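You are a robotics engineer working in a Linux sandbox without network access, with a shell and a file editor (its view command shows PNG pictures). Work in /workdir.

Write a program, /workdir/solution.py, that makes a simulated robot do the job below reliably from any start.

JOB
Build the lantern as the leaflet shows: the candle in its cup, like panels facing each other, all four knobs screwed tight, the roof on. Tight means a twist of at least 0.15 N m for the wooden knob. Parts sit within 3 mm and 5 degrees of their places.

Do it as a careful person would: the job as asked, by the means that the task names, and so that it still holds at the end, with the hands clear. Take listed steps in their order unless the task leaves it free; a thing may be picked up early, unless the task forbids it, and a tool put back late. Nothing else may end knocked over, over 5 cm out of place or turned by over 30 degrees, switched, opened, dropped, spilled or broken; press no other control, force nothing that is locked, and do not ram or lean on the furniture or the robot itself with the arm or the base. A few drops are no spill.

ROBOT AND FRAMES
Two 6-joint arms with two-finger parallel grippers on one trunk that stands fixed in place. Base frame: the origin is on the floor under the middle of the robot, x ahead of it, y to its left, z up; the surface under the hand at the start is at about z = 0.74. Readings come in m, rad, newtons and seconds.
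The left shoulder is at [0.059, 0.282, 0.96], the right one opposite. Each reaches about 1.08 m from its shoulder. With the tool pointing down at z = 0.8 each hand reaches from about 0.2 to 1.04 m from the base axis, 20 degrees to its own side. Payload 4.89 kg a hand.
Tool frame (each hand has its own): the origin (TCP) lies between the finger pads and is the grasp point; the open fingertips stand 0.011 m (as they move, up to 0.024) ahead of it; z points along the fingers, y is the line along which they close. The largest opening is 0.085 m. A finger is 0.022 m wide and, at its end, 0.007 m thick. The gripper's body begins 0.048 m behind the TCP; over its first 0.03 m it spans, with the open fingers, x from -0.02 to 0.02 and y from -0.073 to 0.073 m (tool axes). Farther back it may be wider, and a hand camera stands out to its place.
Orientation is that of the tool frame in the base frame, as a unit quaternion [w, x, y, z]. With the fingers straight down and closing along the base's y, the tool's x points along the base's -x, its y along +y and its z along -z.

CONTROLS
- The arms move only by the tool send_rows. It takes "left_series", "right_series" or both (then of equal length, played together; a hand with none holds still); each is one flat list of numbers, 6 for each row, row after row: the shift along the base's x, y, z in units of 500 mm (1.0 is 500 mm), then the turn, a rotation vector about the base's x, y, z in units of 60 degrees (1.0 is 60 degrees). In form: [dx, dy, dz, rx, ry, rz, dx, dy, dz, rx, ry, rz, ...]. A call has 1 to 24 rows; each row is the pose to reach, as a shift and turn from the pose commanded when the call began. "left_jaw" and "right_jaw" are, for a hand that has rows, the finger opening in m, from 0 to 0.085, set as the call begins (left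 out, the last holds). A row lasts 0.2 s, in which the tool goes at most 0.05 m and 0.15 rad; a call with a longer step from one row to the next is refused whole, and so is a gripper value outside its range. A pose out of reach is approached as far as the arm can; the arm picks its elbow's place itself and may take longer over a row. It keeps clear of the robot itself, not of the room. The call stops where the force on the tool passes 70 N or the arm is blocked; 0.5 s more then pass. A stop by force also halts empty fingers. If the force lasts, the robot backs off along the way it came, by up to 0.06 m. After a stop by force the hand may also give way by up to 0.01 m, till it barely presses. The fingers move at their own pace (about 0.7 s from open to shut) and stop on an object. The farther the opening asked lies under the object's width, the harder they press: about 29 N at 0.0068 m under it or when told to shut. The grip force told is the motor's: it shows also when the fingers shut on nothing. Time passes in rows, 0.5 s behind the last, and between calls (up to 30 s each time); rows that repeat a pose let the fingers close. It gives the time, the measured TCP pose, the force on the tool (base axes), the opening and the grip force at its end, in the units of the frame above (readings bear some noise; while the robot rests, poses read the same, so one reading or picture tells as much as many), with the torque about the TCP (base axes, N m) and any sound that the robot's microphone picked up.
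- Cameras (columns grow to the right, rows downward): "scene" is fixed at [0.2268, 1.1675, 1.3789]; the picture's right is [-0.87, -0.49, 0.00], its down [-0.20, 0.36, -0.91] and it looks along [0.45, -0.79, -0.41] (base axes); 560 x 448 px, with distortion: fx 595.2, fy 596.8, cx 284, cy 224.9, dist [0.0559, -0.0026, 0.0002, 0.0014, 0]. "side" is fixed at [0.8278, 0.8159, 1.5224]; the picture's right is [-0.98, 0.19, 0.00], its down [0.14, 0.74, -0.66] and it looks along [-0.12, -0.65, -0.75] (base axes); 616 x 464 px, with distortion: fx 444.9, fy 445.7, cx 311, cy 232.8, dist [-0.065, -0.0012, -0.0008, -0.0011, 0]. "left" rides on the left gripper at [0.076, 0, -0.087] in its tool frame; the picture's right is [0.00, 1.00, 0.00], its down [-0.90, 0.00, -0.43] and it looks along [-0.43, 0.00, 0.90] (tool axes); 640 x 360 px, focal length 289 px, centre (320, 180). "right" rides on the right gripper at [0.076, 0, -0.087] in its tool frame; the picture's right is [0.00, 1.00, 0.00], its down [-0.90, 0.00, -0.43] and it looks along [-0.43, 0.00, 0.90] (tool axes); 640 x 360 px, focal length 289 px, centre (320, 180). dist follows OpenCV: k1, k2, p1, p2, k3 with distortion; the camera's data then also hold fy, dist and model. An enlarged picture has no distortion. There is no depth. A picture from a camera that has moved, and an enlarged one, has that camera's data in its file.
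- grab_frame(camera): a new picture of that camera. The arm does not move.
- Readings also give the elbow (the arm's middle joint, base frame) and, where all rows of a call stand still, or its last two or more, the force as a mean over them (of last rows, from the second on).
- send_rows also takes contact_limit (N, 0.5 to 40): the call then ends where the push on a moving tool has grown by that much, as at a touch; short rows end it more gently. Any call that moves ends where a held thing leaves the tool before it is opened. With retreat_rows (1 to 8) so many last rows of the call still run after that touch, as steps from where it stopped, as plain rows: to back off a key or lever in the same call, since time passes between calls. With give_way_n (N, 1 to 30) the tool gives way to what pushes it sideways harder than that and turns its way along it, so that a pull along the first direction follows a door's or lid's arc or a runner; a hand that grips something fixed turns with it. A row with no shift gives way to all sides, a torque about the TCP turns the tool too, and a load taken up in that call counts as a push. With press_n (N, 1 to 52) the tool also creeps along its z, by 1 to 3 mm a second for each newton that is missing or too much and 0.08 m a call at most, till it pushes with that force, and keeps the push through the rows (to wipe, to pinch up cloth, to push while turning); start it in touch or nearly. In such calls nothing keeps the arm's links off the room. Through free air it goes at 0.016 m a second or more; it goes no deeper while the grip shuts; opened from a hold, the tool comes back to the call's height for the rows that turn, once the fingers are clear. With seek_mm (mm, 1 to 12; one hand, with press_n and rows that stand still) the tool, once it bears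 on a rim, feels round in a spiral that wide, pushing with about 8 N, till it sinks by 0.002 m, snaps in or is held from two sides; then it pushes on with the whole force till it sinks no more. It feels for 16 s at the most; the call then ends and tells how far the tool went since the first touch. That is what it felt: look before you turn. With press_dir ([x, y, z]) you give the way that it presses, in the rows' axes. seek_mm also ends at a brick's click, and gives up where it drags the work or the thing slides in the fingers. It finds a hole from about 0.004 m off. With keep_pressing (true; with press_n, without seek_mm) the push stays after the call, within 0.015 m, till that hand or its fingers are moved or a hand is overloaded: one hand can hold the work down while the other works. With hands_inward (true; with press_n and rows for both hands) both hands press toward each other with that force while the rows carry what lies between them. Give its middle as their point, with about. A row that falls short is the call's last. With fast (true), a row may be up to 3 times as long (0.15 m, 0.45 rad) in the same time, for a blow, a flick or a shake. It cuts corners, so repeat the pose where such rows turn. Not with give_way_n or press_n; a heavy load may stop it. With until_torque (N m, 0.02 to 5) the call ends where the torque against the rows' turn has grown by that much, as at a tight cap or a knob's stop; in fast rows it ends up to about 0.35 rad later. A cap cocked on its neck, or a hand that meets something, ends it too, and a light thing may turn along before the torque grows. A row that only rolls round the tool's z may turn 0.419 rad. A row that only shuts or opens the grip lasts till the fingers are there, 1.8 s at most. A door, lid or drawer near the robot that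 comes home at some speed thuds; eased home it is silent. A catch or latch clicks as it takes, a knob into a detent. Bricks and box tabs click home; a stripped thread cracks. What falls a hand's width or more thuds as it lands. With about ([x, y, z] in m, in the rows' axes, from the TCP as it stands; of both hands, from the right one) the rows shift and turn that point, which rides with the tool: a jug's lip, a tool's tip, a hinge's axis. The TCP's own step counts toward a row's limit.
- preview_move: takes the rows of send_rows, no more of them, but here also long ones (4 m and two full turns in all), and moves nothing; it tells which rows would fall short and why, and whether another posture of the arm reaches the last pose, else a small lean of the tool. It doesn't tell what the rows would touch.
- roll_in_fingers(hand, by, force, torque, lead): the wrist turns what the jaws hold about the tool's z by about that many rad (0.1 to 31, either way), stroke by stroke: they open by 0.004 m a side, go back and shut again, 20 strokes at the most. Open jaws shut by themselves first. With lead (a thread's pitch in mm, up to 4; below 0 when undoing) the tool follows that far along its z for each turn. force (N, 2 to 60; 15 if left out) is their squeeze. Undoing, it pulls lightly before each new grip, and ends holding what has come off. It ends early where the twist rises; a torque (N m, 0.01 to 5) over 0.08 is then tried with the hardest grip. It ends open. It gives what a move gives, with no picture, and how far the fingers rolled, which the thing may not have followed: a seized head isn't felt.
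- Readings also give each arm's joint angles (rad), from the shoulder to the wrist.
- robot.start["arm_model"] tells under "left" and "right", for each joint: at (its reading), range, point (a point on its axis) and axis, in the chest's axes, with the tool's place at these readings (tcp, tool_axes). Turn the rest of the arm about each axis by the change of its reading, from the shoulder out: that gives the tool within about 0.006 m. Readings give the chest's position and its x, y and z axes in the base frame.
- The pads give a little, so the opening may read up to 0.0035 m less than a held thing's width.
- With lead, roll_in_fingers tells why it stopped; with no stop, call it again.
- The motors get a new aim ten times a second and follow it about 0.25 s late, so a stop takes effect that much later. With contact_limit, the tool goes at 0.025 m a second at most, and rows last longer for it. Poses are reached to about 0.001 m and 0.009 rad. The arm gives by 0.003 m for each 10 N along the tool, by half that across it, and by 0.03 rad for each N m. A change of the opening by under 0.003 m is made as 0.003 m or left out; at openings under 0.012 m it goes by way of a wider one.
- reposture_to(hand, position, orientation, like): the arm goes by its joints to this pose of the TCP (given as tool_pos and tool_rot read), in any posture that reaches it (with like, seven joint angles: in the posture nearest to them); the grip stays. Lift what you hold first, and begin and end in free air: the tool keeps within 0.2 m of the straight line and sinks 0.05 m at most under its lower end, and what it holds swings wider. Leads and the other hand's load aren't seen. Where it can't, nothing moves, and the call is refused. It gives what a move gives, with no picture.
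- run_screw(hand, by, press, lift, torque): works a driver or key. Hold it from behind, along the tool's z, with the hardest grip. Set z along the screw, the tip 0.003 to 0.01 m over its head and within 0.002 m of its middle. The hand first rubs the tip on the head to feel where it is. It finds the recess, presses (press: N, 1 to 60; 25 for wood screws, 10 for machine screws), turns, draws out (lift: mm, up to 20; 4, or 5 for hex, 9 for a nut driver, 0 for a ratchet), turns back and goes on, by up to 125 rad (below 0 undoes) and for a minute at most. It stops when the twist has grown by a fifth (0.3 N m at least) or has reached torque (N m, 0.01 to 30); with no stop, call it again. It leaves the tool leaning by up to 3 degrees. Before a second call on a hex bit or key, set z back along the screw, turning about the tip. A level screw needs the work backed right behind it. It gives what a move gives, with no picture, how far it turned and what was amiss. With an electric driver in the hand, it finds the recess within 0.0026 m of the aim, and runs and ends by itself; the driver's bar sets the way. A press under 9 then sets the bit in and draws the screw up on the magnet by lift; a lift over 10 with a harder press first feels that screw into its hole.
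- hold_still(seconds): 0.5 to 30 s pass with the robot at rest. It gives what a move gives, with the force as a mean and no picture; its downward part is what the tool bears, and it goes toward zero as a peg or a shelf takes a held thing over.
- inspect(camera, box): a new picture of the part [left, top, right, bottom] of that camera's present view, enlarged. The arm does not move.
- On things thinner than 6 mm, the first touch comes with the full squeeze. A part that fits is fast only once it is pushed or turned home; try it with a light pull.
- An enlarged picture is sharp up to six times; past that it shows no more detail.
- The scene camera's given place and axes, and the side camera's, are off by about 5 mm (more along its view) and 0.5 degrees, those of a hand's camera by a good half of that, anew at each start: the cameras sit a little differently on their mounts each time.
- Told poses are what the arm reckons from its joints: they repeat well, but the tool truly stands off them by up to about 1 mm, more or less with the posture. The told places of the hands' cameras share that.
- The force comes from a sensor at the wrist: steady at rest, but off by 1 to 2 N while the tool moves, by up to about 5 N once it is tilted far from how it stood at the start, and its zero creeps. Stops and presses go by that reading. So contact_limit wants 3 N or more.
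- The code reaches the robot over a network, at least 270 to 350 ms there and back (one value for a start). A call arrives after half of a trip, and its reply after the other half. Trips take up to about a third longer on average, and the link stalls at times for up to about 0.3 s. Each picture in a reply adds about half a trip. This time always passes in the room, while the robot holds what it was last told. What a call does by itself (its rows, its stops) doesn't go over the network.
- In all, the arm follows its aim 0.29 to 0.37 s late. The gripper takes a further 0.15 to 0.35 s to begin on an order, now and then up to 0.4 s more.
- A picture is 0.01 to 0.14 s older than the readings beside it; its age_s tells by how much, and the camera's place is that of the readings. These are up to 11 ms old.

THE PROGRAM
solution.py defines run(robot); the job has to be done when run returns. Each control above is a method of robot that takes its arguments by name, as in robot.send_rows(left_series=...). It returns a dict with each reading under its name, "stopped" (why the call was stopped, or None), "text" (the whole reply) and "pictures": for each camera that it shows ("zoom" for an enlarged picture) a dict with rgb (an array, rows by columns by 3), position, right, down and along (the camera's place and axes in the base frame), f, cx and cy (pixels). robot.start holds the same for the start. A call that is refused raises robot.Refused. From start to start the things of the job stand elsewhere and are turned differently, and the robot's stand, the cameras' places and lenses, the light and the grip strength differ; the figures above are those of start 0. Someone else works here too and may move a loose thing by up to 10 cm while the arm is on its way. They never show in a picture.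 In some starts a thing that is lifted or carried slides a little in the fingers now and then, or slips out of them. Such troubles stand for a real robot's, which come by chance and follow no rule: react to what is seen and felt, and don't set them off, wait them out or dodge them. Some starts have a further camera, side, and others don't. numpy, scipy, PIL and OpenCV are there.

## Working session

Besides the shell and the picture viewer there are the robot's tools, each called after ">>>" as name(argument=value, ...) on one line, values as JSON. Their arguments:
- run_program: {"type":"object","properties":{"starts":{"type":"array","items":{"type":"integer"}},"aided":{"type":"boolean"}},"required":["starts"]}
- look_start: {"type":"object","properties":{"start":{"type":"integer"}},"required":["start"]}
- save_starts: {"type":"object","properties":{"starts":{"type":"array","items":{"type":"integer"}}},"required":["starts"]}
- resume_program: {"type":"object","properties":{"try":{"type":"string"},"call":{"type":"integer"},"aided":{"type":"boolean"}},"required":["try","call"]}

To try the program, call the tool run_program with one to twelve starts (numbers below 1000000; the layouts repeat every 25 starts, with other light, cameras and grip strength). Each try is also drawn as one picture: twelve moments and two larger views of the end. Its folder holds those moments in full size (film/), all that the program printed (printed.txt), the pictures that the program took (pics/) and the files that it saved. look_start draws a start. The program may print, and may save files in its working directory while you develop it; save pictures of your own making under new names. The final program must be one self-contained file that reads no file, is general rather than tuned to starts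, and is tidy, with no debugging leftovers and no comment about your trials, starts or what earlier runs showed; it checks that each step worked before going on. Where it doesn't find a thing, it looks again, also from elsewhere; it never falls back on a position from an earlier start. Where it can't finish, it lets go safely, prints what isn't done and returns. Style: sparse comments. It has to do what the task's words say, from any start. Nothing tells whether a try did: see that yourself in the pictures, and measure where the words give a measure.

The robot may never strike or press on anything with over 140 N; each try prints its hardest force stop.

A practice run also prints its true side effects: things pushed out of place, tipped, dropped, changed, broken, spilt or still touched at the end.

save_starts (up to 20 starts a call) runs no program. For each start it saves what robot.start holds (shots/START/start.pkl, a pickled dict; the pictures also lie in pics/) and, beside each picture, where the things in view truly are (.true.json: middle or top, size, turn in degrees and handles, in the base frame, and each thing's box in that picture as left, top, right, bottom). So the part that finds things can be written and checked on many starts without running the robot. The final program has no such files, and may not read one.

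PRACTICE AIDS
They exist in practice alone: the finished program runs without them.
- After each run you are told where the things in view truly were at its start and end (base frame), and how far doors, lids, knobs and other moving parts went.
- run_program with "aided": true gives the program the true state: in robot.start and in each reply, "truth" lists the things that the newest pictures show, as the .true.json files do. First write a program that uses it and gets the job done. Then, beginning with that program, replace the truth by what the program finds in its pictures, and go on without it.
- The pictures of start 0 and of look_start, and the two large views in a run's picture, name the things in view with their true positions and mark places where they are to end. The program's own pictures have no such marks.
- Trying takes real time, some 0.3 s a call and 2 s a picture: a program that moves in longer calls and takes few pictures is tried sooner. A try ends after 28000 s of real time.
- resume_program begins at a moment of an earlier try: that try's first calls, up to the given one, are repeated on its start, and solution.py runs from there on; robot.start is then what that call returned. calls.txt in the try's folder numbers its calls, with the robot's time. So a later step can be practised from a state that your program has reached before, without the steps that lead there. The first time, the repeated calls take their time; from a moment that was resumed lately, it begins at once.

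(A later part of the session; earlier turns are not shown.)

```bash
cd /workdir; wc -l src/*.py; cat src/b_parts.py; diff -r src_028 src
```

```text
   234 src/a_geometry.py
   202 src/b_parts.py
   289 src/c_vision.py
   142 src/d_search.py
   165 src/e_arm.py
   341 src/f_plan.py
   634 src/g_job.py
  2007 total


# ---------------------------------------------------------------- the gripper and the kit

MOUNT = shift(0.0763, 0, -0.0872) @ rot_y(-25.48 * DEG) @ rot_z(np.pi / 2)


def fingertip(opening):
    """How far the fingertips stand ahead of the tool's origin."""
    return np.sqrt(0.0572 ** 2 - (opening / 2 - 0.005) ** 2) - 0.0327


def finger_solids(opening_mm):
    y, tip = opening_mm / 2, fingertip(opening_mm * MM) / MM
    knuckle = 62 + 8 * (opening_mm / 85) ** 0.5
    finger = [box((-11, 11), (y, y + 7), (tip - 37.5, tip)),
              box((-8, 8), (y + 7, y + 13.5), (tip - 40, tip - 6)),
              np.vstack([box((-14, 14), (y + 3, y + 14), (tip - 39,)), box((-18, 18), (y + 2, y + 34), (tip - 48,)),
                         box((-20, 20), (6, knuckle), (-62 - y / 2, -78 - y / 3))])]
    return finger + [v * [1, -1, 1] for v in finger]


@functools.cache
def fingers(opening_mm):
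    return Shape(finger_solids(opening_mm))


@functools.cache
def gripper(opening_mm):
    """Fingers, palm, wrist and camera in the tool frame."""
    palm = np.vstack([box((-20, 20), (-20, 20), (-48,)), box((-20, 20), (-42, 42), (-75, -100))])
    wrist = np.vstack([ring(39, -99, 12), ring(41, -300, 12)])
    camera = np.vstack([box((64, 99), (-13, 13), (-82, -115)), box((36,), (-6, 6), (-115, -128))])
    return Shape(finger_solids(opening_mm) + [palm, wrist, camera, box((-56, -30), (-15, 15), (-82, -121))])


def make_pads():
    """The edges of the wide open finger pads that the hand's own camera sees."""
    a = np.linspace(0, np.pi / 2, 4)
    corner = np.c_[6.4 + 4.55 * np.cos(a), 0 * a, 5.45 + 4.55 * np.sin(a)]
    rim = np.vstack([(10.95, 0, -27.5), corner, corner[::-1] * [-1, 1, 1], (-10.95, 0, -14)])
    edges = []
    for side in (1, -1):
        face, inner, outer = (rim + [0, side * y, 0] for y in (42.92, 44.64, 49.72))
        edges += loop(face)[4:9] + [inner[:2], outer[:2], (inner[0], outer[0]), (inner[2], outer[2])]
    return Shape([box((-20, 20), (-20, 20), (-200, -160))], edges, spacing=1.2)


PADS = make_pads()

RODS = square(108.2, 0)[:, :2]
BOARD, ROD_TOP, RACK_DEPTH = 26.0, 150.0, 18.0
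CANDLE_HEIGHT, POST_LENGTH, PANEL_HEIGHT, FRAME_HEIGHT = 59.2, 110.0, 105.0, 12.0


def make_base():
    solids = [box((-80, 80), (-80, 80), (0, 2)), box((-78.2, 78.2), (-78.2, 78.2), (2, BOARD))]
    edges = facets(square(156.4, 2), square(156.4, BOARD)) + loop(square(159.4, 0)) + loop(ring(26.8, BOARD))
    cones = []
    for at in RODS:
        solids.append(np.vstack([ring(2.6, BOARD, 12, at), ring(2.6, ROD_TOP, 12, at)]))
        edges += loop(square(25.2, BOARD, at)) + loop(ring(2.3, ROD_TOP, 12, at)) + loop(ring(2.95, 143, 12, at))
        cones += [(*at, 2.6, BOARD, 2.6, 143), (*at, 2.95, 143, 2.95, 149)]
    return Shape(solids, edges, cones, spacing=4)


def make_stub():
    """The end of a rod where it stands out of the top frame."""
    tip = ring(2, 6, 24)
    return Shape([np.vstack([ring(3.07, 0, 24), ring(3.07, 5, 24), tip])], loop(tip),
                 [(0, 0, 3.07, 0, 3.07, 5), (0, 0, 3.07, 5, 2, 6)], spacing=0.4, period=0)


def make_cup():
    edges = loop(ring(26, 0)) + loop(ring(26, 18)) + loop(ring(23.2, 18))
    return Shape([np.vstack([ring(26, 0), ring(26, 18)])], edges, [(0, 0, 26, 0, 26, 18)], period=0)


def make_candle():
    foot, top = ring(21, 0), ring(20, CANDLE_HEIGHT)
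    solids = [np.vstack([foot, ring(21, 58), top]), np.vstack([ring(3, 59, 8), ring(1, 76, 8)])]
    return Shape(solids, loop(foot) + loop(top), [(0, 0, 21, 0, 21, 58), (0, 0, 3.5, 66, 0.8, 76)], period=0)


def make_post():
    section = np.vstack(quarters([(12, -3.6, 0), (7, -3.6, 0), (7, 3.6, 0), (12, 3.6, 0), (12, 12, 0)]))
    solids = [box((-7, 7), (-7, 7), (0, POST_LENGTH))] + quarters(box((3.6, 12), (3.6, 12), (0, POST_LENGTH)))
    bores = loop(ring(3.67, 0, 16)) + loop(ring(3.67, POST_LENGTH, 16))
    return Shape(solids, facets(section, section + [0, 0, POST_LENGTH]) + bores, spacing=2.5)


def make_panel():
    half = np.array([(44.2, 0, 0), (46.5, 0, 2.3), (46.5, 0, PANEL_HEIGHT - 2.3), (44.2, 0, PANEL_HEIGHT)])
    layers = [np.vstack([half, half[::-1] * [-1, 1, 1]]) + [0, y, 0] for y in np.linspace(-3, 3, 9)]
    across = [edge for a, b in zip(layers[1:-2], layers[2:-1]) for edge in zip(a, b)]
    return Shape([np.vstack(layers[::8])], loop(layers[0]) + loop(layers[8]) + across, spacing=7, period=180)


def make_flat_panel(windows, bars):
    """A panel as it shows when it lies on its face: its border and bars, and the outlines of its windows."""
    plain = make_panel()
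    solids = [box(xs, (-3, 3), (0, PANEL_HEIGHT)) for xs in ((-46.5, -30), (30, 46.5))]
    solids += [box((-30, 30), (-3, 3), zs) for zs in ((0, 12), (93, PANEL_HEIGHT))]
    solids += [[(x, y, z) for x, z in bar for y in (-3, 3)] for bar in bars]
    edges = [(a, b) for window in windows for side in (1, -1)
             for a, b in loop(np.array([(side * x, 3, z) for x, z in window])) if a[0] or b[0]]
    shape = Shape(solids, edges, spacing=5, period=180)
    outer = np.abs(plain.tangents[:, 1]) < 0.5
    shape.points = np.vstack([shape.points, plain.points[outer]])
    shape.tangents = np.vstack([shape.tangents, plain.tangents[outer]])
    return shape


def make_frame():
    edges = facets(square(150, 0), square(150, FRAME_HEIGHT)) + facets(square(66, 0), square(66, FRAME_HEIGHT))
    edges += sum((loop(ring(3.65, FRAME_HEIGHT, 12, at)) for at in RODS), [])
    return Shape(quarters(box((33, 75), (-75, 75), (0, FRAME_HEIGHT))), edges, spacing=4)


def make_knob():
    rings = [ring(r, z, 8) for r, z in ((9, 0), (13.5, 6), (13.5, 19), (7, 26))]
    return Shape([np.vstack(rings)], facets(*rings) + loop(ring(3.3, 0, 24)), spacing=2, period=45)


def make_roof():
    rings = [square(76, 7), square(76, 11), square(22, 37)]
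    finial = np.vstack([ring(11, 45), ring(11, 59), ring(7, 62)])
    return Shape([np.vstack(rings), finial, box((-32, 32), (-32, 32), (0, 7))], facets(*rings) + loop(ring(11, 45)),
                 [(0, 0, 11, 45, 11, 57), (0, 0, 6, 37, 6, 45)])


def make_rack():
    rings = [box((-84.5,), (-56, 56), (z,)).tolist() + box((84.5,), (56, -56), (z,)).tolist() for z in (0, 24)]
    rings = np.array(rings)
    return Shape([np.vstack(rings), box((-107, 107), (-12, 12), (0, 6))], facets(*rings), spacing=4, period=180)


def make_leaflet():
    sheet = np.array([(-74, -210, 0), (-74, 210, 0), (74, 210, 257), (74, -210, 257)])
    return Shape([np.vstack([sheet, sheet[2:] * [1, 1, 0]])], loop(sheet), spacing=8, period=360)


class Kind:
    """A sort of thing. Its colour is given against the table's; its sites are poses whose y the jaws close along.

    The hand's camera has to stay sight (mm) away from its axis to tell how it is held. Tipped are the ways in which it
    may lie, the first with its top toward the robot. A kind with a role is another form of that kind."""

    def __init__(self, name, shape, colour, count=1, width=0.0, sites=(), bites=(), sight=0.0, tipped=(), role=None):
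        self.name, self.shape, self.colour, self.count, self.width = name, shape, colour, count, width * MM
        self.role = role or self
        self.turns = np.array([rot_z(a) for a in np.arange(0, 6.28, shape.period or 15 * DEG)])
        self.upright = [(np.eye(4), shape.period)] * (role is None)
        self.tipped = [(self.resting(T), shape.period if T[2, 2] < -0.9 else 2 * np.pi) for T in tipped]
        grasps, costs = [], []
        for turn, (rank, site), flip, tilt, (shallow, bite) in itertools.product(
                self.turns, enumerate(sites), (0, np.pi), np.arange(48) * 7.5 * DEG, enumerate(bites)):
            grasp = turn @ site @ rot_y(tilt) @ rot_z(flip) @ shift(z=bite * MM - fingertip(self.width))
            if norm((grasp @ MOUNT)[:2, 3]) >= sight * MM:
                grasps.append(grasp)
                costs.append(0.1 * rank + 0.3 * shallow)
        single = np.unique(np.round(grasps, 4) + 0.0, axis=0, return_index=True)[1]
        self.grasps, self.costs = np.array(grasps)[single], np.array(costs)[single]

    def resting(self, T):
        x, y, _ = apply(T, self.shape.middle)
        return shift(-x, -y, -lowest(self.shape, T)) @ T


def site(x=0.0, y=0.0, z=0.0):
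    return shift(x * MM, y * MM, z * MM)


ON_SIDE = rot_y(-np.pi / 2)
LEAFLET = Kind("leaflet", make_leaflet(), (0.0, -0.13, -0.02))
RACK = Kind("rack", make_rack(), None)
BASE = Kind("base", make_base(), (-0.79, 0.17, -0.04), 1, 5.3,
            [site(*RODS[0], 128) @ rot_z(turn * DEG) for turn in (45, 75, 15, 135, 105, -15)], [18])
CUP = Kind("cup", make_cup(), (-0.35, -0.2, -0.03), 1, 52, [site(z=10)], [4.5, 2, -0.5])
CANDLE = Kind("candle", make_candle(), (0.04, 0.03, 0.01), 1, 42, [site(z=42)], [13, 6], tipped=[ON_SIDE])
POST = Kind("post", make_post(), (-0.19, -0.07, -0.02), 4, 24, [site(z=94)], [14, 7, 3], tipped=[ON_SIDE])
PANELS = [Kind(name, make_panel(), colour, 2, 6, [site(x, 0, 96) for x in (0, 18, -18)], [12, 6], 70)
          for name, colour in (("arched panel", (-1.1, -0.1, -0.03)), ("crossed panel", (-0.68, -0.03, 0.12)))]
ARCHED, CROSSED = PANELS
ARCHES = [[(3, 12), (30, 12), (30, 45), (3, 45)], [(3, 51), (30, 51), (25, 67.5), (15, 82), (3, 91)]]
CROSS = [[(30, 19), (30, 86), (5.3, 52.5)], [(24.7, 93), (0, 59.5), (0, 93)], [(24.7, 12), (0, 45.5), (0, 12)]]
MULLIONS = [[(-2.8, 12), (2.8, 12), (2.8, 93), (-2.8, 93)], [(-30, 45), (30, 45), (30, 51), (-30, 51)]]
DIAGONALS = [[(30 * side, 86), (25 * side, 93), (-30 * side, 19), (-25 * side, 12)] for side in (1, -1)]
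FLAT = {kind: Kind(kind.name, make_flat_panel(*pattern), colour, 2, 16.5, [site(38.25, 0, z) @ rot_z(np.pi / 2) for z in zs],
                   [1.5, -2, -5.5, -8.5], tipped=[ON_SIDE @ rot_z(-np.pi / 2)], role=kind)
        for kind, pattern, colour, zs in ((ARCHED, (ARCHES, MULLIONS), (-0.8, -0.15, -0.03), (23.5, 29)),
                                          (CROSSED, (CROSS, DIAGONALS), (-0.3, -0.09, 0.13), (40, 52.5)))}
FRAME = Kind("top frame", make_frame(), (-0.65, 0.2, -0.04), 1, 42, [site(x, 54, 6) for x in (0, 10, -10)],
             [4.4, 3, 1.5, 0, -1.5])
KNOB = Kind("knob", make_knob(), (-0.06, 0.2, 0.03), 4, 25,
            [site(z=12) @ rot_x(turn * DEG) for turn in (0, 90, 22, -22, 68, -68, 45, -45)] + [site(z=12) @ rot_z(22 * DEG)],
            [8.5, 5, 2], tipped=[ON_SIDE, rot_y(np.pi)])
ROOF = Kind("roof", make_roof(), (-0.2, -0.17, -0.03), 1, 22,
            [site(z=54) @ rot_z(turn * DEG) for turn in (0, 15, -15, 30, -30, 45)], [11, 7, 4])
STUB = make_stub()
SLOTS = [site(x, 0, 6) @ rot_z(np.pi / 2) for x in (-63, -21, 21, 63)]
FULL_RACK = Kind("rack", joined([(RACK.shape, np.eye(4))] + [(ARCHED.shape, slot) for slot in SLOTS], 180), None)
diff -r src_028/b_parts.py src/b_parts.py
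99,100c99,100
< def make_flat_panel(windows):
<     """A panel as it shows when it lies on its face: its border, and the outlines of its windows."""
---
> def make_flat_panel(windows, bars):
>     """A panel as it shows when it lies on its face: its border and bars, and the outlines of its windows."""
102,103c102,104
<     border = [box(xs, (-3, 3), (0, PANEL_HEIGHT)) for xs in ((-46.5, -30), (30, 46.5))]
<     border += [box((-30, 30), (-3, 3), zs) for zs in ((0, 12), (93, PANEL_HEIGHT))]
---
>     solids = [box(xs, (-3, 3), (0, PANEL_HEIGHT)) for xs in ((-46.5, -30), (30, 46.5))]
>     solids += [box((-30, 30), (-3, 3), zs) for zs in ((0, 12), (93, PANEL_HEIGHT))]
>     solids += [[(x, y, z) for x, z in bar for y in (-3, 3)] for bar in bars]
106c107
<     shape = Shape(border, edges, spacing=5, period=180)
---
>     shape = Shape(solids, edges, spacing=5, period=180)
186c187,189
< FLAT = {kind: Kind(kind.name, make_flat_panel(windows), colour, 2, 16.5, [site(38.25, 0, z) @ rot_z(np.pi / 2)],
---
> MULLIONS = [[(-2.8, 12), (2.8, 12), (2.8, 93), (-2.8, 93)], [(-30, 45), (30, 45), (30, 51), (-30, 51)]]
> DIAGONALS = [[(30 * side, 86), (25 * side, 93), (-30 * side, 19), (-25 * side, 12)] for side in (1, -1)]
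> FLAT = {kind: Kind(kind.name, make_flat_panel(*pattern), colour, 2, 16.5, [site(38.25, 0, z) @ rot_z(np.pi / 2) for z in zs],
188,189c191,192
<         for kind, windows, colour, z in ((ARCHED, ARCHES, (-0.8, -0.15, -0.03), 29),
<                                          (CROSSED, CROSS, (-0.3, -0.09, 0.13), 52.5))}
---
>         for kind, pattern, colour, zs in ((ARCHED, (ARCHES, MULLIONS), (-0.8, -0.15, -0.03), (23.5, 29)),
>                                           (CROSSED, (CROSS, DIAGONALS), (-0.3, -0.09, 0.13), (40, 52.5)))}
diff -r src_028/f_plan.py src/f_plan.py
29d28
<         middle = self.shape.middle
31c30
<             place = shift(*apply(self.pose, middle)[:2], lowest(self.shape, self.pose))
---
>             place = shift(*apply(self.pose, self.shape.middle)[:2], lowest(self.shape, self.pose))
34c33,36
<         return [(spun(self.pose, middle, np.pi * self.pose[:3, 1]), 2 * DEG)] * (self.form is FLAT[ARCHED])
---
>         return [(self.end_for_end(), 2 * DEG)] * (self.form is FLAT[ARCHED])
> 
>     def end_for_end(self):
>         return spun(self.pose, self.shape.middle, np.pi * self.pose[:3, 1])
diff -r src_028/g_job.py src/g_job.py
252c252,254
<         hand.move(line(hand.pose, goal, 0.01), contact_limit=6)
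---
>         hand.follow(line(hand.pose, goal, 0.01), contact_limit=6)
>         if norm(hand.pose[:3, 3] - goal[:3, 3]) > 5 * MM:
>             raise Trouble(f"the fingers met something on their way to the {thing.kind.name}")
317,320c319,326
<         plan, lying = self.plan_aside(thing), thing.form.tipped[0][0] @ thing.form.turns
<         for turn in (0, 180, 45, -45, 90, -90):
<             plan = plan or self.plan_aside(thing, then=standing_up, rests=rot_z(turn * DEG) @ lying)
<         return plan
---
>         lying = thing.form.tipped[0][0] @ thing.form.turns
>         ways = [(None, UPRIGHT)] + [(standing_up, rot_z(turn * DEG) @ lying) for turn in (0, 180, 45, -45, 90, -90)]
>         poses = [thing.pose] + [thing.end_for_end()] * (thing.form in (POST, FLAT[CROSSED]))
>         for (then, rests), thing.pose in itertools.product(ways, poses):
>             plan = self.plan_aside(thing, then=then, rests=rests)
>             if plan:
>                 return plan
>         return None
345c351
<                 self.measure([hand.look()], base, 0.03, 20 * DEG)
---
>                 self.measure_lantern([hand.look()], 0.03, 20 * DEG, least=0.25)
```

```bash
cd /workdir; cat src/f_plan.py
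```

```text
# ---------------------------------------------------------------- the table and the ways across it

CRUISE = TABLE + 0.17
ARM_RADIUS = 0.062
LIFT = 0.025
ROD_CIRCLE = norm(RODS[0]) * MM
TRAILER = ROD_CIRCLE + 0.08 * np.sqrt(2)


class Thing:
    """Something on the table, in the form that it is seen and held by. Once built in, seat is its pose on the base."""

    def __init__(self, form, T, spread=RESTING):
        self.kind, self.form, self.pose, self.spread = form.role, form, T, spread
        self.seat, self.tight, self.moves = None, False, 0

    @property
    def shape(self):
        return self.form.shape

    @property
    def fallen(self):
        return lean(self.pose) > 45 * DEG

    def lookalikes(self):
        """Other poses in which it would look much the same from afar, each with the swing that is left open."""
        if self.kind is KNOB:
            place = shift(*apply(self.pose, self.shape.middle)[:2], lowest(self.shape, self.pose))
            return [(place @ rot_z(turn) @ rest, min(period, np.pi) / 2)
                    for rest, period in KNOB.upright + KNOB.tipped for turn in np.arange(0, period, np.pi)]
        return [(self.end_for_end(), 2 * DEG)] * (self.form is FLAT[ARCHED])

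    def end_for_end(self):
        return spun(self.pose, self.shape.middle, np.pi * self.pose[:3, 1])


Transfer = collections.namedtuple("Transfer", "hand thing grasp opening target hover cost")


def tilt_cost(T):
    """Nothing for a tool that points down; infinite where it leans too far or its jaws don't close level."""
    tilt = np.arccos((-T[..., 2, 2]).clip(-1, 1))
    return np.where((tilt < 70 * DEG) & (np.abs(T[..., 2, 1]) < 0.2), 1.5 * tilt ** 2 + 0.3 * tilt, np.inf)


def awkwardness(hand, T, opening, rise):
    """The cost of having the tool at these poses and raising it; infinite where it would touch the table."""
    costs = tilt_cost(T) + np.maximum(hand.strain(T), hand.strain(raised(T, rise)))
    finite = np.isfinite(costs)
    heights = (T[finite][:, 2, :3] @ gripper(round(opening / MM)).vertices.T).min(1) + T[finite][:, 2, 3]
    costs[finite] += np.where(heights < TABLE + 1.2 * MM, np.inf, 0)
    return costs


def rim_points(vertices):
    """Points round the shadow of a convex body on the table."""
    corners = vertices[ConvexHull(vertices[:, :2]).vertices, :2]
    corners = corners[::1 + len(corners) // 13]
    return np.vstack([np.linspace(a, b, 1 + int(norm(b - a) / 0.01), endpoint=False) for a, b in loop(corners)])


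def heading_vector(angle):
    return np.stack([np.cos(angle), np.sin(angle)], -1)


def drawn(states, rod, bearing, distance):
    """Where the base (x, y, heading) gets when one rod is raised and led off at a bearing: the far corner trails."""
    facing = states[..., 2] + (rod + 0.5) * np.pi / 2
    swing = bearing - 2 * np.arctan(np.tan(bearing / 2) * np.exp(-distance / TRAILER))
    middle = (states[..., :2] + ROD_CIRCLE * (heading_vector(facing) - heading_vector(facing + swing))
              + distance[..., None] * heading_vector(facing + bearing))
    return np.concatenate([middle, (states[..., 2] + swing)[..., None]], -1)


class Scene:
    def __init__(self):
        self.things = []
        self.corners = None

    def all(self, *kinds):
        return [thing for thing in self.things if thing.kind in kinds]

    def loose(self, *kinds):
        return [thing for thing in self.all(*kinds) if thing.seat is None]

    def built(self, *kinds):
        return [thing for thing in self.all(*kinds) if thing.seat is not None]

    def lacks(self, kind):
        return kind.count - len(self.all(kind))

    def has_room_for(self, thing):
        """Whether a thing can be there beside the others; parts may sit in the rack and in the lantern."""
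        hosts = self.all(LEAFLET) + self.all(RACK) * (thing.kind in PANELS)
        if thing.spread is PERCHED:
            hosts += [part for part in self.all(BASE) + self.built(CUP, POST, FRAME) if part.kind is not thing.kind]
        return all(gap(thing.shape, thing.pose, *body) > -4 * MM for body in self.bodies(*hosts))

    @property
    def base(self):
        return self.all(BASE)[0]

    def put(self, thing, T):
        thing.pose = T
        for part in self.things:
            if thing.kind is BASE and part.seat is not None:
                part.pose = T @ part.seat

    def seat(self, thing, seat, seen):
        """Counts a part as built in; a knob keeps the turn that it was seen with."""
        thing.seat = seat @ rot_z(heading(inv(self.base.pose @ seat) @ seen) * (thing.kind is KNOB))
        thing.pose = self.base.pose @ thing.seat

    def bodies(self, *without):
        return [(thing.shape, thing.pose) for thing in self.things if thing not in without]

    def clearance(self, hand, T, opening, bodies, load=None):
        """The room round the arm at tool pose T, and round its load (a shape and its grip)."""
        shape = gripper(round(max(opening, 0) / MM))
        if lowest(shape, T) < TABLE + 1.2 * MM:
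            return -1.0
        points = hand.forward(hand.joints(T))[1]
        points = points[points[:, 2] < TABLE + 0.22 + ARM_RADIUS]
        least = min([lowest(load[0], T @ load[1]) - TABLE if load else 1, 0.03, *(points[:, 2] - TABLE - ARM_RADIUS)])
        for body in bodies:
            least = min(least, gap(shape, T, *body))
            if load:
                least = min(least, gap(load[0], T @ load[1], *body))
            if len(points):
                least = min(least, body[0].distance(apply(inv(body[1]), points)).min() - ARM_RADIUS)
        return least

    def room_along(self, hand, poses, opening, bodies, load=None, needed=0.0):
        if not np.isfinite(hand.strain(np.array(poses))).all():
            return -1.0
        least = 1.0
        for T in poses:
            least = min(least, self.clearance(hand, T, opening, bodies, load))
            if least < needed:
                break
        return least

    def room_at(self, spots, bodies, berth=0.0):
        """How far these places on the table are from its edge and from the bodies, tall ones given a berth."""
        room = np.minimum(spots[..., :2] - self.corners[0], self.corners[1] - spots[..., :2]).min(-1)
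        for shape, T in bodies:
            room = np.minimum(room, outside(footprint(shape, T), spots) - berth * (highest(shape, T) - TABLE))
        return room

    def detour(self, hand, sweep, bodies, load):
        """The sweep, bent so that its load passes over bare table rather than over other things."""
        middles = np.array([apply(T @ load[1], load[0].middle) for T in sweep])
        a, b, t = middles[0], middles[-1], np.linspace(0, 1, len(sweep))[:, None]
        bows = grid(0.32, 0.08)[:, None]
        ways = (a + (b - a) * t * t * (3 - 2 * t) + 3 * t * (1 - t) * ((1 - t) * bows[:, None] + t * bows)).reshape(-1, len(t), 3)
        size = norm(load[0].vertices[:, :2]).max() + 0.04
        reach = norm(CELLS[..., :2] - hand.shoulder[:2]) - max(0.85, *norm(middles[:, :2] - hand.shoulder[:2]))
        toll = 1 + 10 * (1 - self.room_at(CELLS, bodies) / size).clip(0, 1.5) + 500 * reach.clip(0)
        tolls = ndimage.map_coordinates(toll, np.moveaxis(ways[..., :2] - CELLS[0, 0, :2], -1, 0) / CELL, order=0, cval=50)
        way = ways[(norm(np.diff(ways, axis=1)) * (tolls[:, 1:] + tolls[:, :-1])).sum(1).argmin()]
        return [shift(*(place - middle)[:2]) @ T for place, middle, T in zip(way, middles, sweep)]

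    def route(self, hand, start, goal, opening, bodies, load=None, tries=40, careful=False):
        """Poses that lead up, over everything and down to the goal, or None; a careful route is slow and may detour."""
        ends = min(self.clearance(hand, T, opening, bodies, load) for T in (start, goal))
        needed = min(0.012, 0.6 * ends) if ends > 0 else ends - MM
        shapes = [(gripper(round(max(opening, 0) / MM)), np.eye(4))] + [load] * bool(load)
        rises = [max(0, CRUISE - min(lowest(shape, T @ grip) for shape, grip in shapes)) for T in (start, goal)]
        direct = norm(goal[:3, 3] - start[:3, 3]) < 0.05
        dice = np.random.default_rng(0)
        for attempt in range(tries):
            noise = dice.normal(size=(2, 6)) * [0.025, 0.025, 0.01, 0.2, 0.2, 0.2] * (attempt > 3)
            first, last = (hand.pulled_in(moved(raised(T, rise + 0.025 * (attempt % 4)), twist))
                           for T, rise, twist in zip((start, goal), (0, 0) if direct and not attempt else rises, noise))
            if not np.isfinite(hand.strain(np.array([first, last]))).all():
                continue
            sweeps = [hand.sweep(first, last)]
            if careful and len(sweeps[0]) > 2 and attempt < 4:
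                sweeps.insert(0, self.detour(hand, subdivided([first] + sweeps[0], 0.013, 0.05), bodies, load))
            for sweep in sweeps:
                poses = line(start, first) + sweep + line(last, goal)
                fine = subdivided([start] + poses, 0.015, 0.06)
                if self.room_along(hand, fine, opening, bodies, load, needed) >= needed:
                    return fine if careful else poses
        return None

    def standoff(self, hand, thing, grasp):
        """Where the hand waits over a thing, with the fingers clear of it."""
        T = thing.pose @ grasp
        return hand.pulled_in(raised(T, min(0.075, highest(thing.shape, thing.pose) - T[2, 3] + 0.05)))

    def room_to_take(self, hand, thing, grasp):
        """The least room on the way down to a thing and up with it, and the opening to come with."""
        T, others = thing.pose @ grasp, self.bodies(thing)
        room = self.room_along(hand, [T, raised(T, LIFT)], thing.form.width, others, needed=MM)
        if room < MM:
            return room, 0.0
        way = line(self.standoff(hand, thing, grasp), T, 0.012)[::-1]
        options = []
        for spare in (0.016, 0.009):
            opening = thing.form.width + spare
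            own = min(gap(gripper(round(opening / MM)), P, thing.shape, thing.pose) for P in way)
            options.append((min(room, self.room_along(hand, way, opening, others, needed=MM), 3 * own - 4 * MM,
                                0.6 * spare), opening))
        return max(options)

    def room_to_leave(self, hand, thing, grasp, target, hover):
        T = target @ grasp
        way = [T] + line(T, raised(T, hover), 0.015)
        return self.room_along(hand, way, thing.form.width + 0.008, self.bodies(thing), needed=0.7 * MM)

    def plan(self, hands, thing, targets, hover, upright=False, surcharge=None, patience=400):
        """The best way for one hand to take a thing straight to one of the target poses, or None."""
        kind, options = thing.form, []
        for hand in hands:
            picks = thing.pose @ kind.grasps
            costs = kind.costs + awkwardness(hand, picks, kind.width, LIFT)
            costs += 0.03 * np.abs(hand.joints(picks)[:, 5] - hand.joints(hand.pose)[5])
            usable = np.flatnonzero(np.isfinite(costs))
            places = np.array(targets)[:, None] @ kind.grasps[usable]
            total = costs[usable] + awkwardness(hand, places, kind.width, hover) + 0.03 * np.abs(hand.joints(places)[..., 5])
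            total[upright & (places[..., 2, 2] > -0.999)] = np.inf
            options += [(total[t, g], hand, usable[g], t) for t, g in zip(*np.nonzero(np.isfinite(total)))]
        best = None
        taking = functools.cache(lambda hand, g: self.room_to_take(hand, thing, kind.grasps[g]))
        for cost, hand, g, t in sorted(options, key=lambda option: option[0]):
            if patience < 0 or (best and cost > best.cost - 0.1):
                break
            room, opening = taking(hand, g)
            if room < MM:
                continue
            patience -= 1 + 5 * bool(best)
            grasp, target = kind.grasps[g], targets[t]
            cost += 0.6 * max(0, 1 - room / 0.009)
            if (best and cost > best.cost) or self.room_to_leave(hand, thing, grasp, target, hover) < 0.7 * MM:
                continue
            patience -= 10
            if self.route(hand, raised(thing.pose @ grasp, LIFT), raised(target @ grasp, hover), kind.width,
                          self.bodies(thing), (thing.shape, inv(grasp)), tries=10):
                best = Transfer(hand, thing, grasp, opening, target, hover, cost)
        return best

    def free_spots(self, thing, rest, hands, keep_out=()):
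        """Roomy places on the table within easy reach of one of the hands, the handiest first."""
        size = norm(apply(rest, thing.shape.vertices)[:, :2]).max()
        spots = CELLS[::5, ::5].reshape(-1, 3)
        room = self.room_at(spots, self.bodies(thing) + list(keep_out), 0.2)
        reach = np.min([norm(spots[:, :2] - hand.shoulder[:2]) for hand in hands], axis=0)
        wanted = size + (0.1 if thing.fallen else 0.04)
        costs = norm(spots - thing.pose[:3, 3]) + 3 * (reach - 0.8).clip(0) + 6 * (wanted - room).clip(0)
        chosen = []
        for spot in spots[[k for k in np.argsort(costs) if room[k] > size + 0.005 and reach[k] < 0.89]]:
            if all(norm(spot - other) > 0.05 for other in chosen):
                chosen.append(spot)
        return chosen[:14]

    def stretch(self, hands, states):
        """How hard it is to build on a base at these states (x, y, heading)."""
        rods = states[..., None, :2] + ROD_CIRCLE * heading_vector(states[..., 2:] + np.arange(0.5, 4) * np.pi / 2)
        rack = self.all(RACK)[0].pose[:3, 3]
        near, far = (norm(rods - hand.shoulder[:2]).max(-1) for hand in sorted(hands, key=lambda h: norm(h.shoulder - rack)))
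        overhang = self.corners[0][0] + 0.02 - rods[..., 0].min(-1)
        return sum((excess.clip(0) / 0.015) ** 2 for excess in (near - 0.86, far - 0.875, overhang))

    def base_ways(self, hands):
        """Ways for the base to where both hands can work on it, the best first, by a beam search over straight pulls.

        Each is a list of pulls (a rod and the base's states) and the things that are in its way."""
        here = np.r_[self.base.pose[:2, 3], heading(self.base.pose)]
        things = [t for t in self.things if t.seat is None and t.kind not in (BASE, *PANELS)]
        rims = [np.vstack([rim_points(apply(t.pose, solid)) for solid in t.shape.solids]) for t in things]
        points, firsts = np.vstack(rims).astype(np.float32), np.cumsum([0] + [len(rim) for rim in rims[:-1]])
        fixed = np.array([t.kind in (RACK, LEAFLET) for t in things])

        def rooms(states):
            states = states.astype(np.float32)
            x, y = np.moveaxis(points - states[..., None, :2], -1, 0)
            c, s = np.cos(states[..., 2:]), np.sin(states[..., 2:])
            return np.minimum.reduceat(np.maximum(np.abs(c * x + s * y), np.abs(c * y - s * x)), firsts, -1) - 0.08

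        def crowding(room):
            return 0.5 * (1 - room / 0.035).clip(0, 1).sum(-1)

        needed = np.minimum(np.where(fixed, 0.009, 0.014), rooms(here) - 1.5 * MM)
        rod, bearing, distance = np.meshgrid(range(4), np.arange(-90, 91, 15) * DEG, np.arange(1, 7) * 0.015, indexing="ij")
        beam = [(0.0, here, [], np.zeros(len(things), bool))]
        ways = [(self.stretch(hands, here) + crowding(rooms(here)), [], beam[0][3])]
        for _ in range(6):
            options = []
            for spent, state, pulls, moved_aside in beam:
                states = drawn(state, rod, bearing, distance)
                room = rooms(states)
                hit = np.logical_or.accumulate(room < needed, axis=2) | moved_aside
                held_at = state[:2] + ROD_CIRCLE * heading_vector(state[2] + (rod + 0.5) * np.pi / 2)
                reach = np.min([norm(held_at - hand.shoulder[:2]) for hand in hands], axis=0)
                costs = (spent + 0.3 + distance * (2 + np.abs(bearing)) + 12 * (reach - 0.88).clip(0)
                         + 99 * (states[..., 0] < self.corners[0][0] + 0.06))
                stretch, toll = self.stretch(hands, states), hit @ np.where(fixed, 99, 1)
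                finals = costs + toll + stretch + crowding(np.where(hit, 1, room))
                promise = costs + toll + 0.15 * np.sqrt(stretch)
                for k in {*np.argsort(promise, axis=None)[:40], finals.argmin()}:
                    k = np.unravel_index(k, promise.shape)
                    way = pulls + [(k[0], np.vstack([state, states[k[:2]][:k[2] + 1]]))]
                    options.append((promise[k], costs[k], states[k], way, hit[k]))
                    ways.append((finals[k], way, hit[k]))
            cells = {}
            for _, *node in sorted(options, key=lambda option: option[0]):
                cells.setdefault((*np.round(node[1] / [0.012, 0.012, 0.12]), *node[3]), node)
            beam = list(cells.values())[:90]
        return [(pulls, [t for t, in_way in zip(things, hit) if in_way])
                for cost, pulls, hit in sorted(ways, key=lambda way: way[0]) if cost < 99]

    def plan_base(self, hands):
        """The next pull on the base as hand, grasp and poses, then the whole way and what is in it; None if it stays."""
        tried = set()
        for pulls, blockers in self.base_ways(hands):
            if not pulls or len(tried) > 40:
                return None
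            poses = [np.array([shift(x, y, self.base.pose[2, 3]) @ rot_z(a) for x, y, a in states]) for _, states in pulls]
            if pulls[0][1].tobytes() not in tried:
                tried.add(pulls[0][1].tobytes())
                carrier = self.base_carrier(hands, pulls[0][0], poses[0], self.bodies(self.base, *blockers))
                if carrier:
                    return *carrier, poses[0], np.vstack(poses), blockers
        return None

    def base_carrier(self, hands, rod, poses, bodies):
        own = norm(BASE.grasps[:, :2, 3] - RODS[rod] * MM) < 0.03
        options = []
        for hand in hands:
            tools = poses[:, None] @ BASE.grasps[own]
            costs = BASE.costs[own] + (hand.strain(tools) + 2 * tilt_cost(tools)).max(0)
            costs[np.abs(np.diff(hand.joints(tools)[..., 5], axis=0)).max(0) > 1] = np.inf
            options += [(cost, hand, grasp) for cost, grasp in zip(costs, BASE.grasps[own]) if cost < 3]
        for _, hand, grasp in sorted(options, key=lambda option: option[0])[:30]:
            if (self.room_to_take(hand, self.base, grasp)[0] > 3 * MM
                    and self.room_along(hand, list(poses @ grasp), 0.016, bodies) > 8 * MM):
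                return hand, grasp
        return None
```

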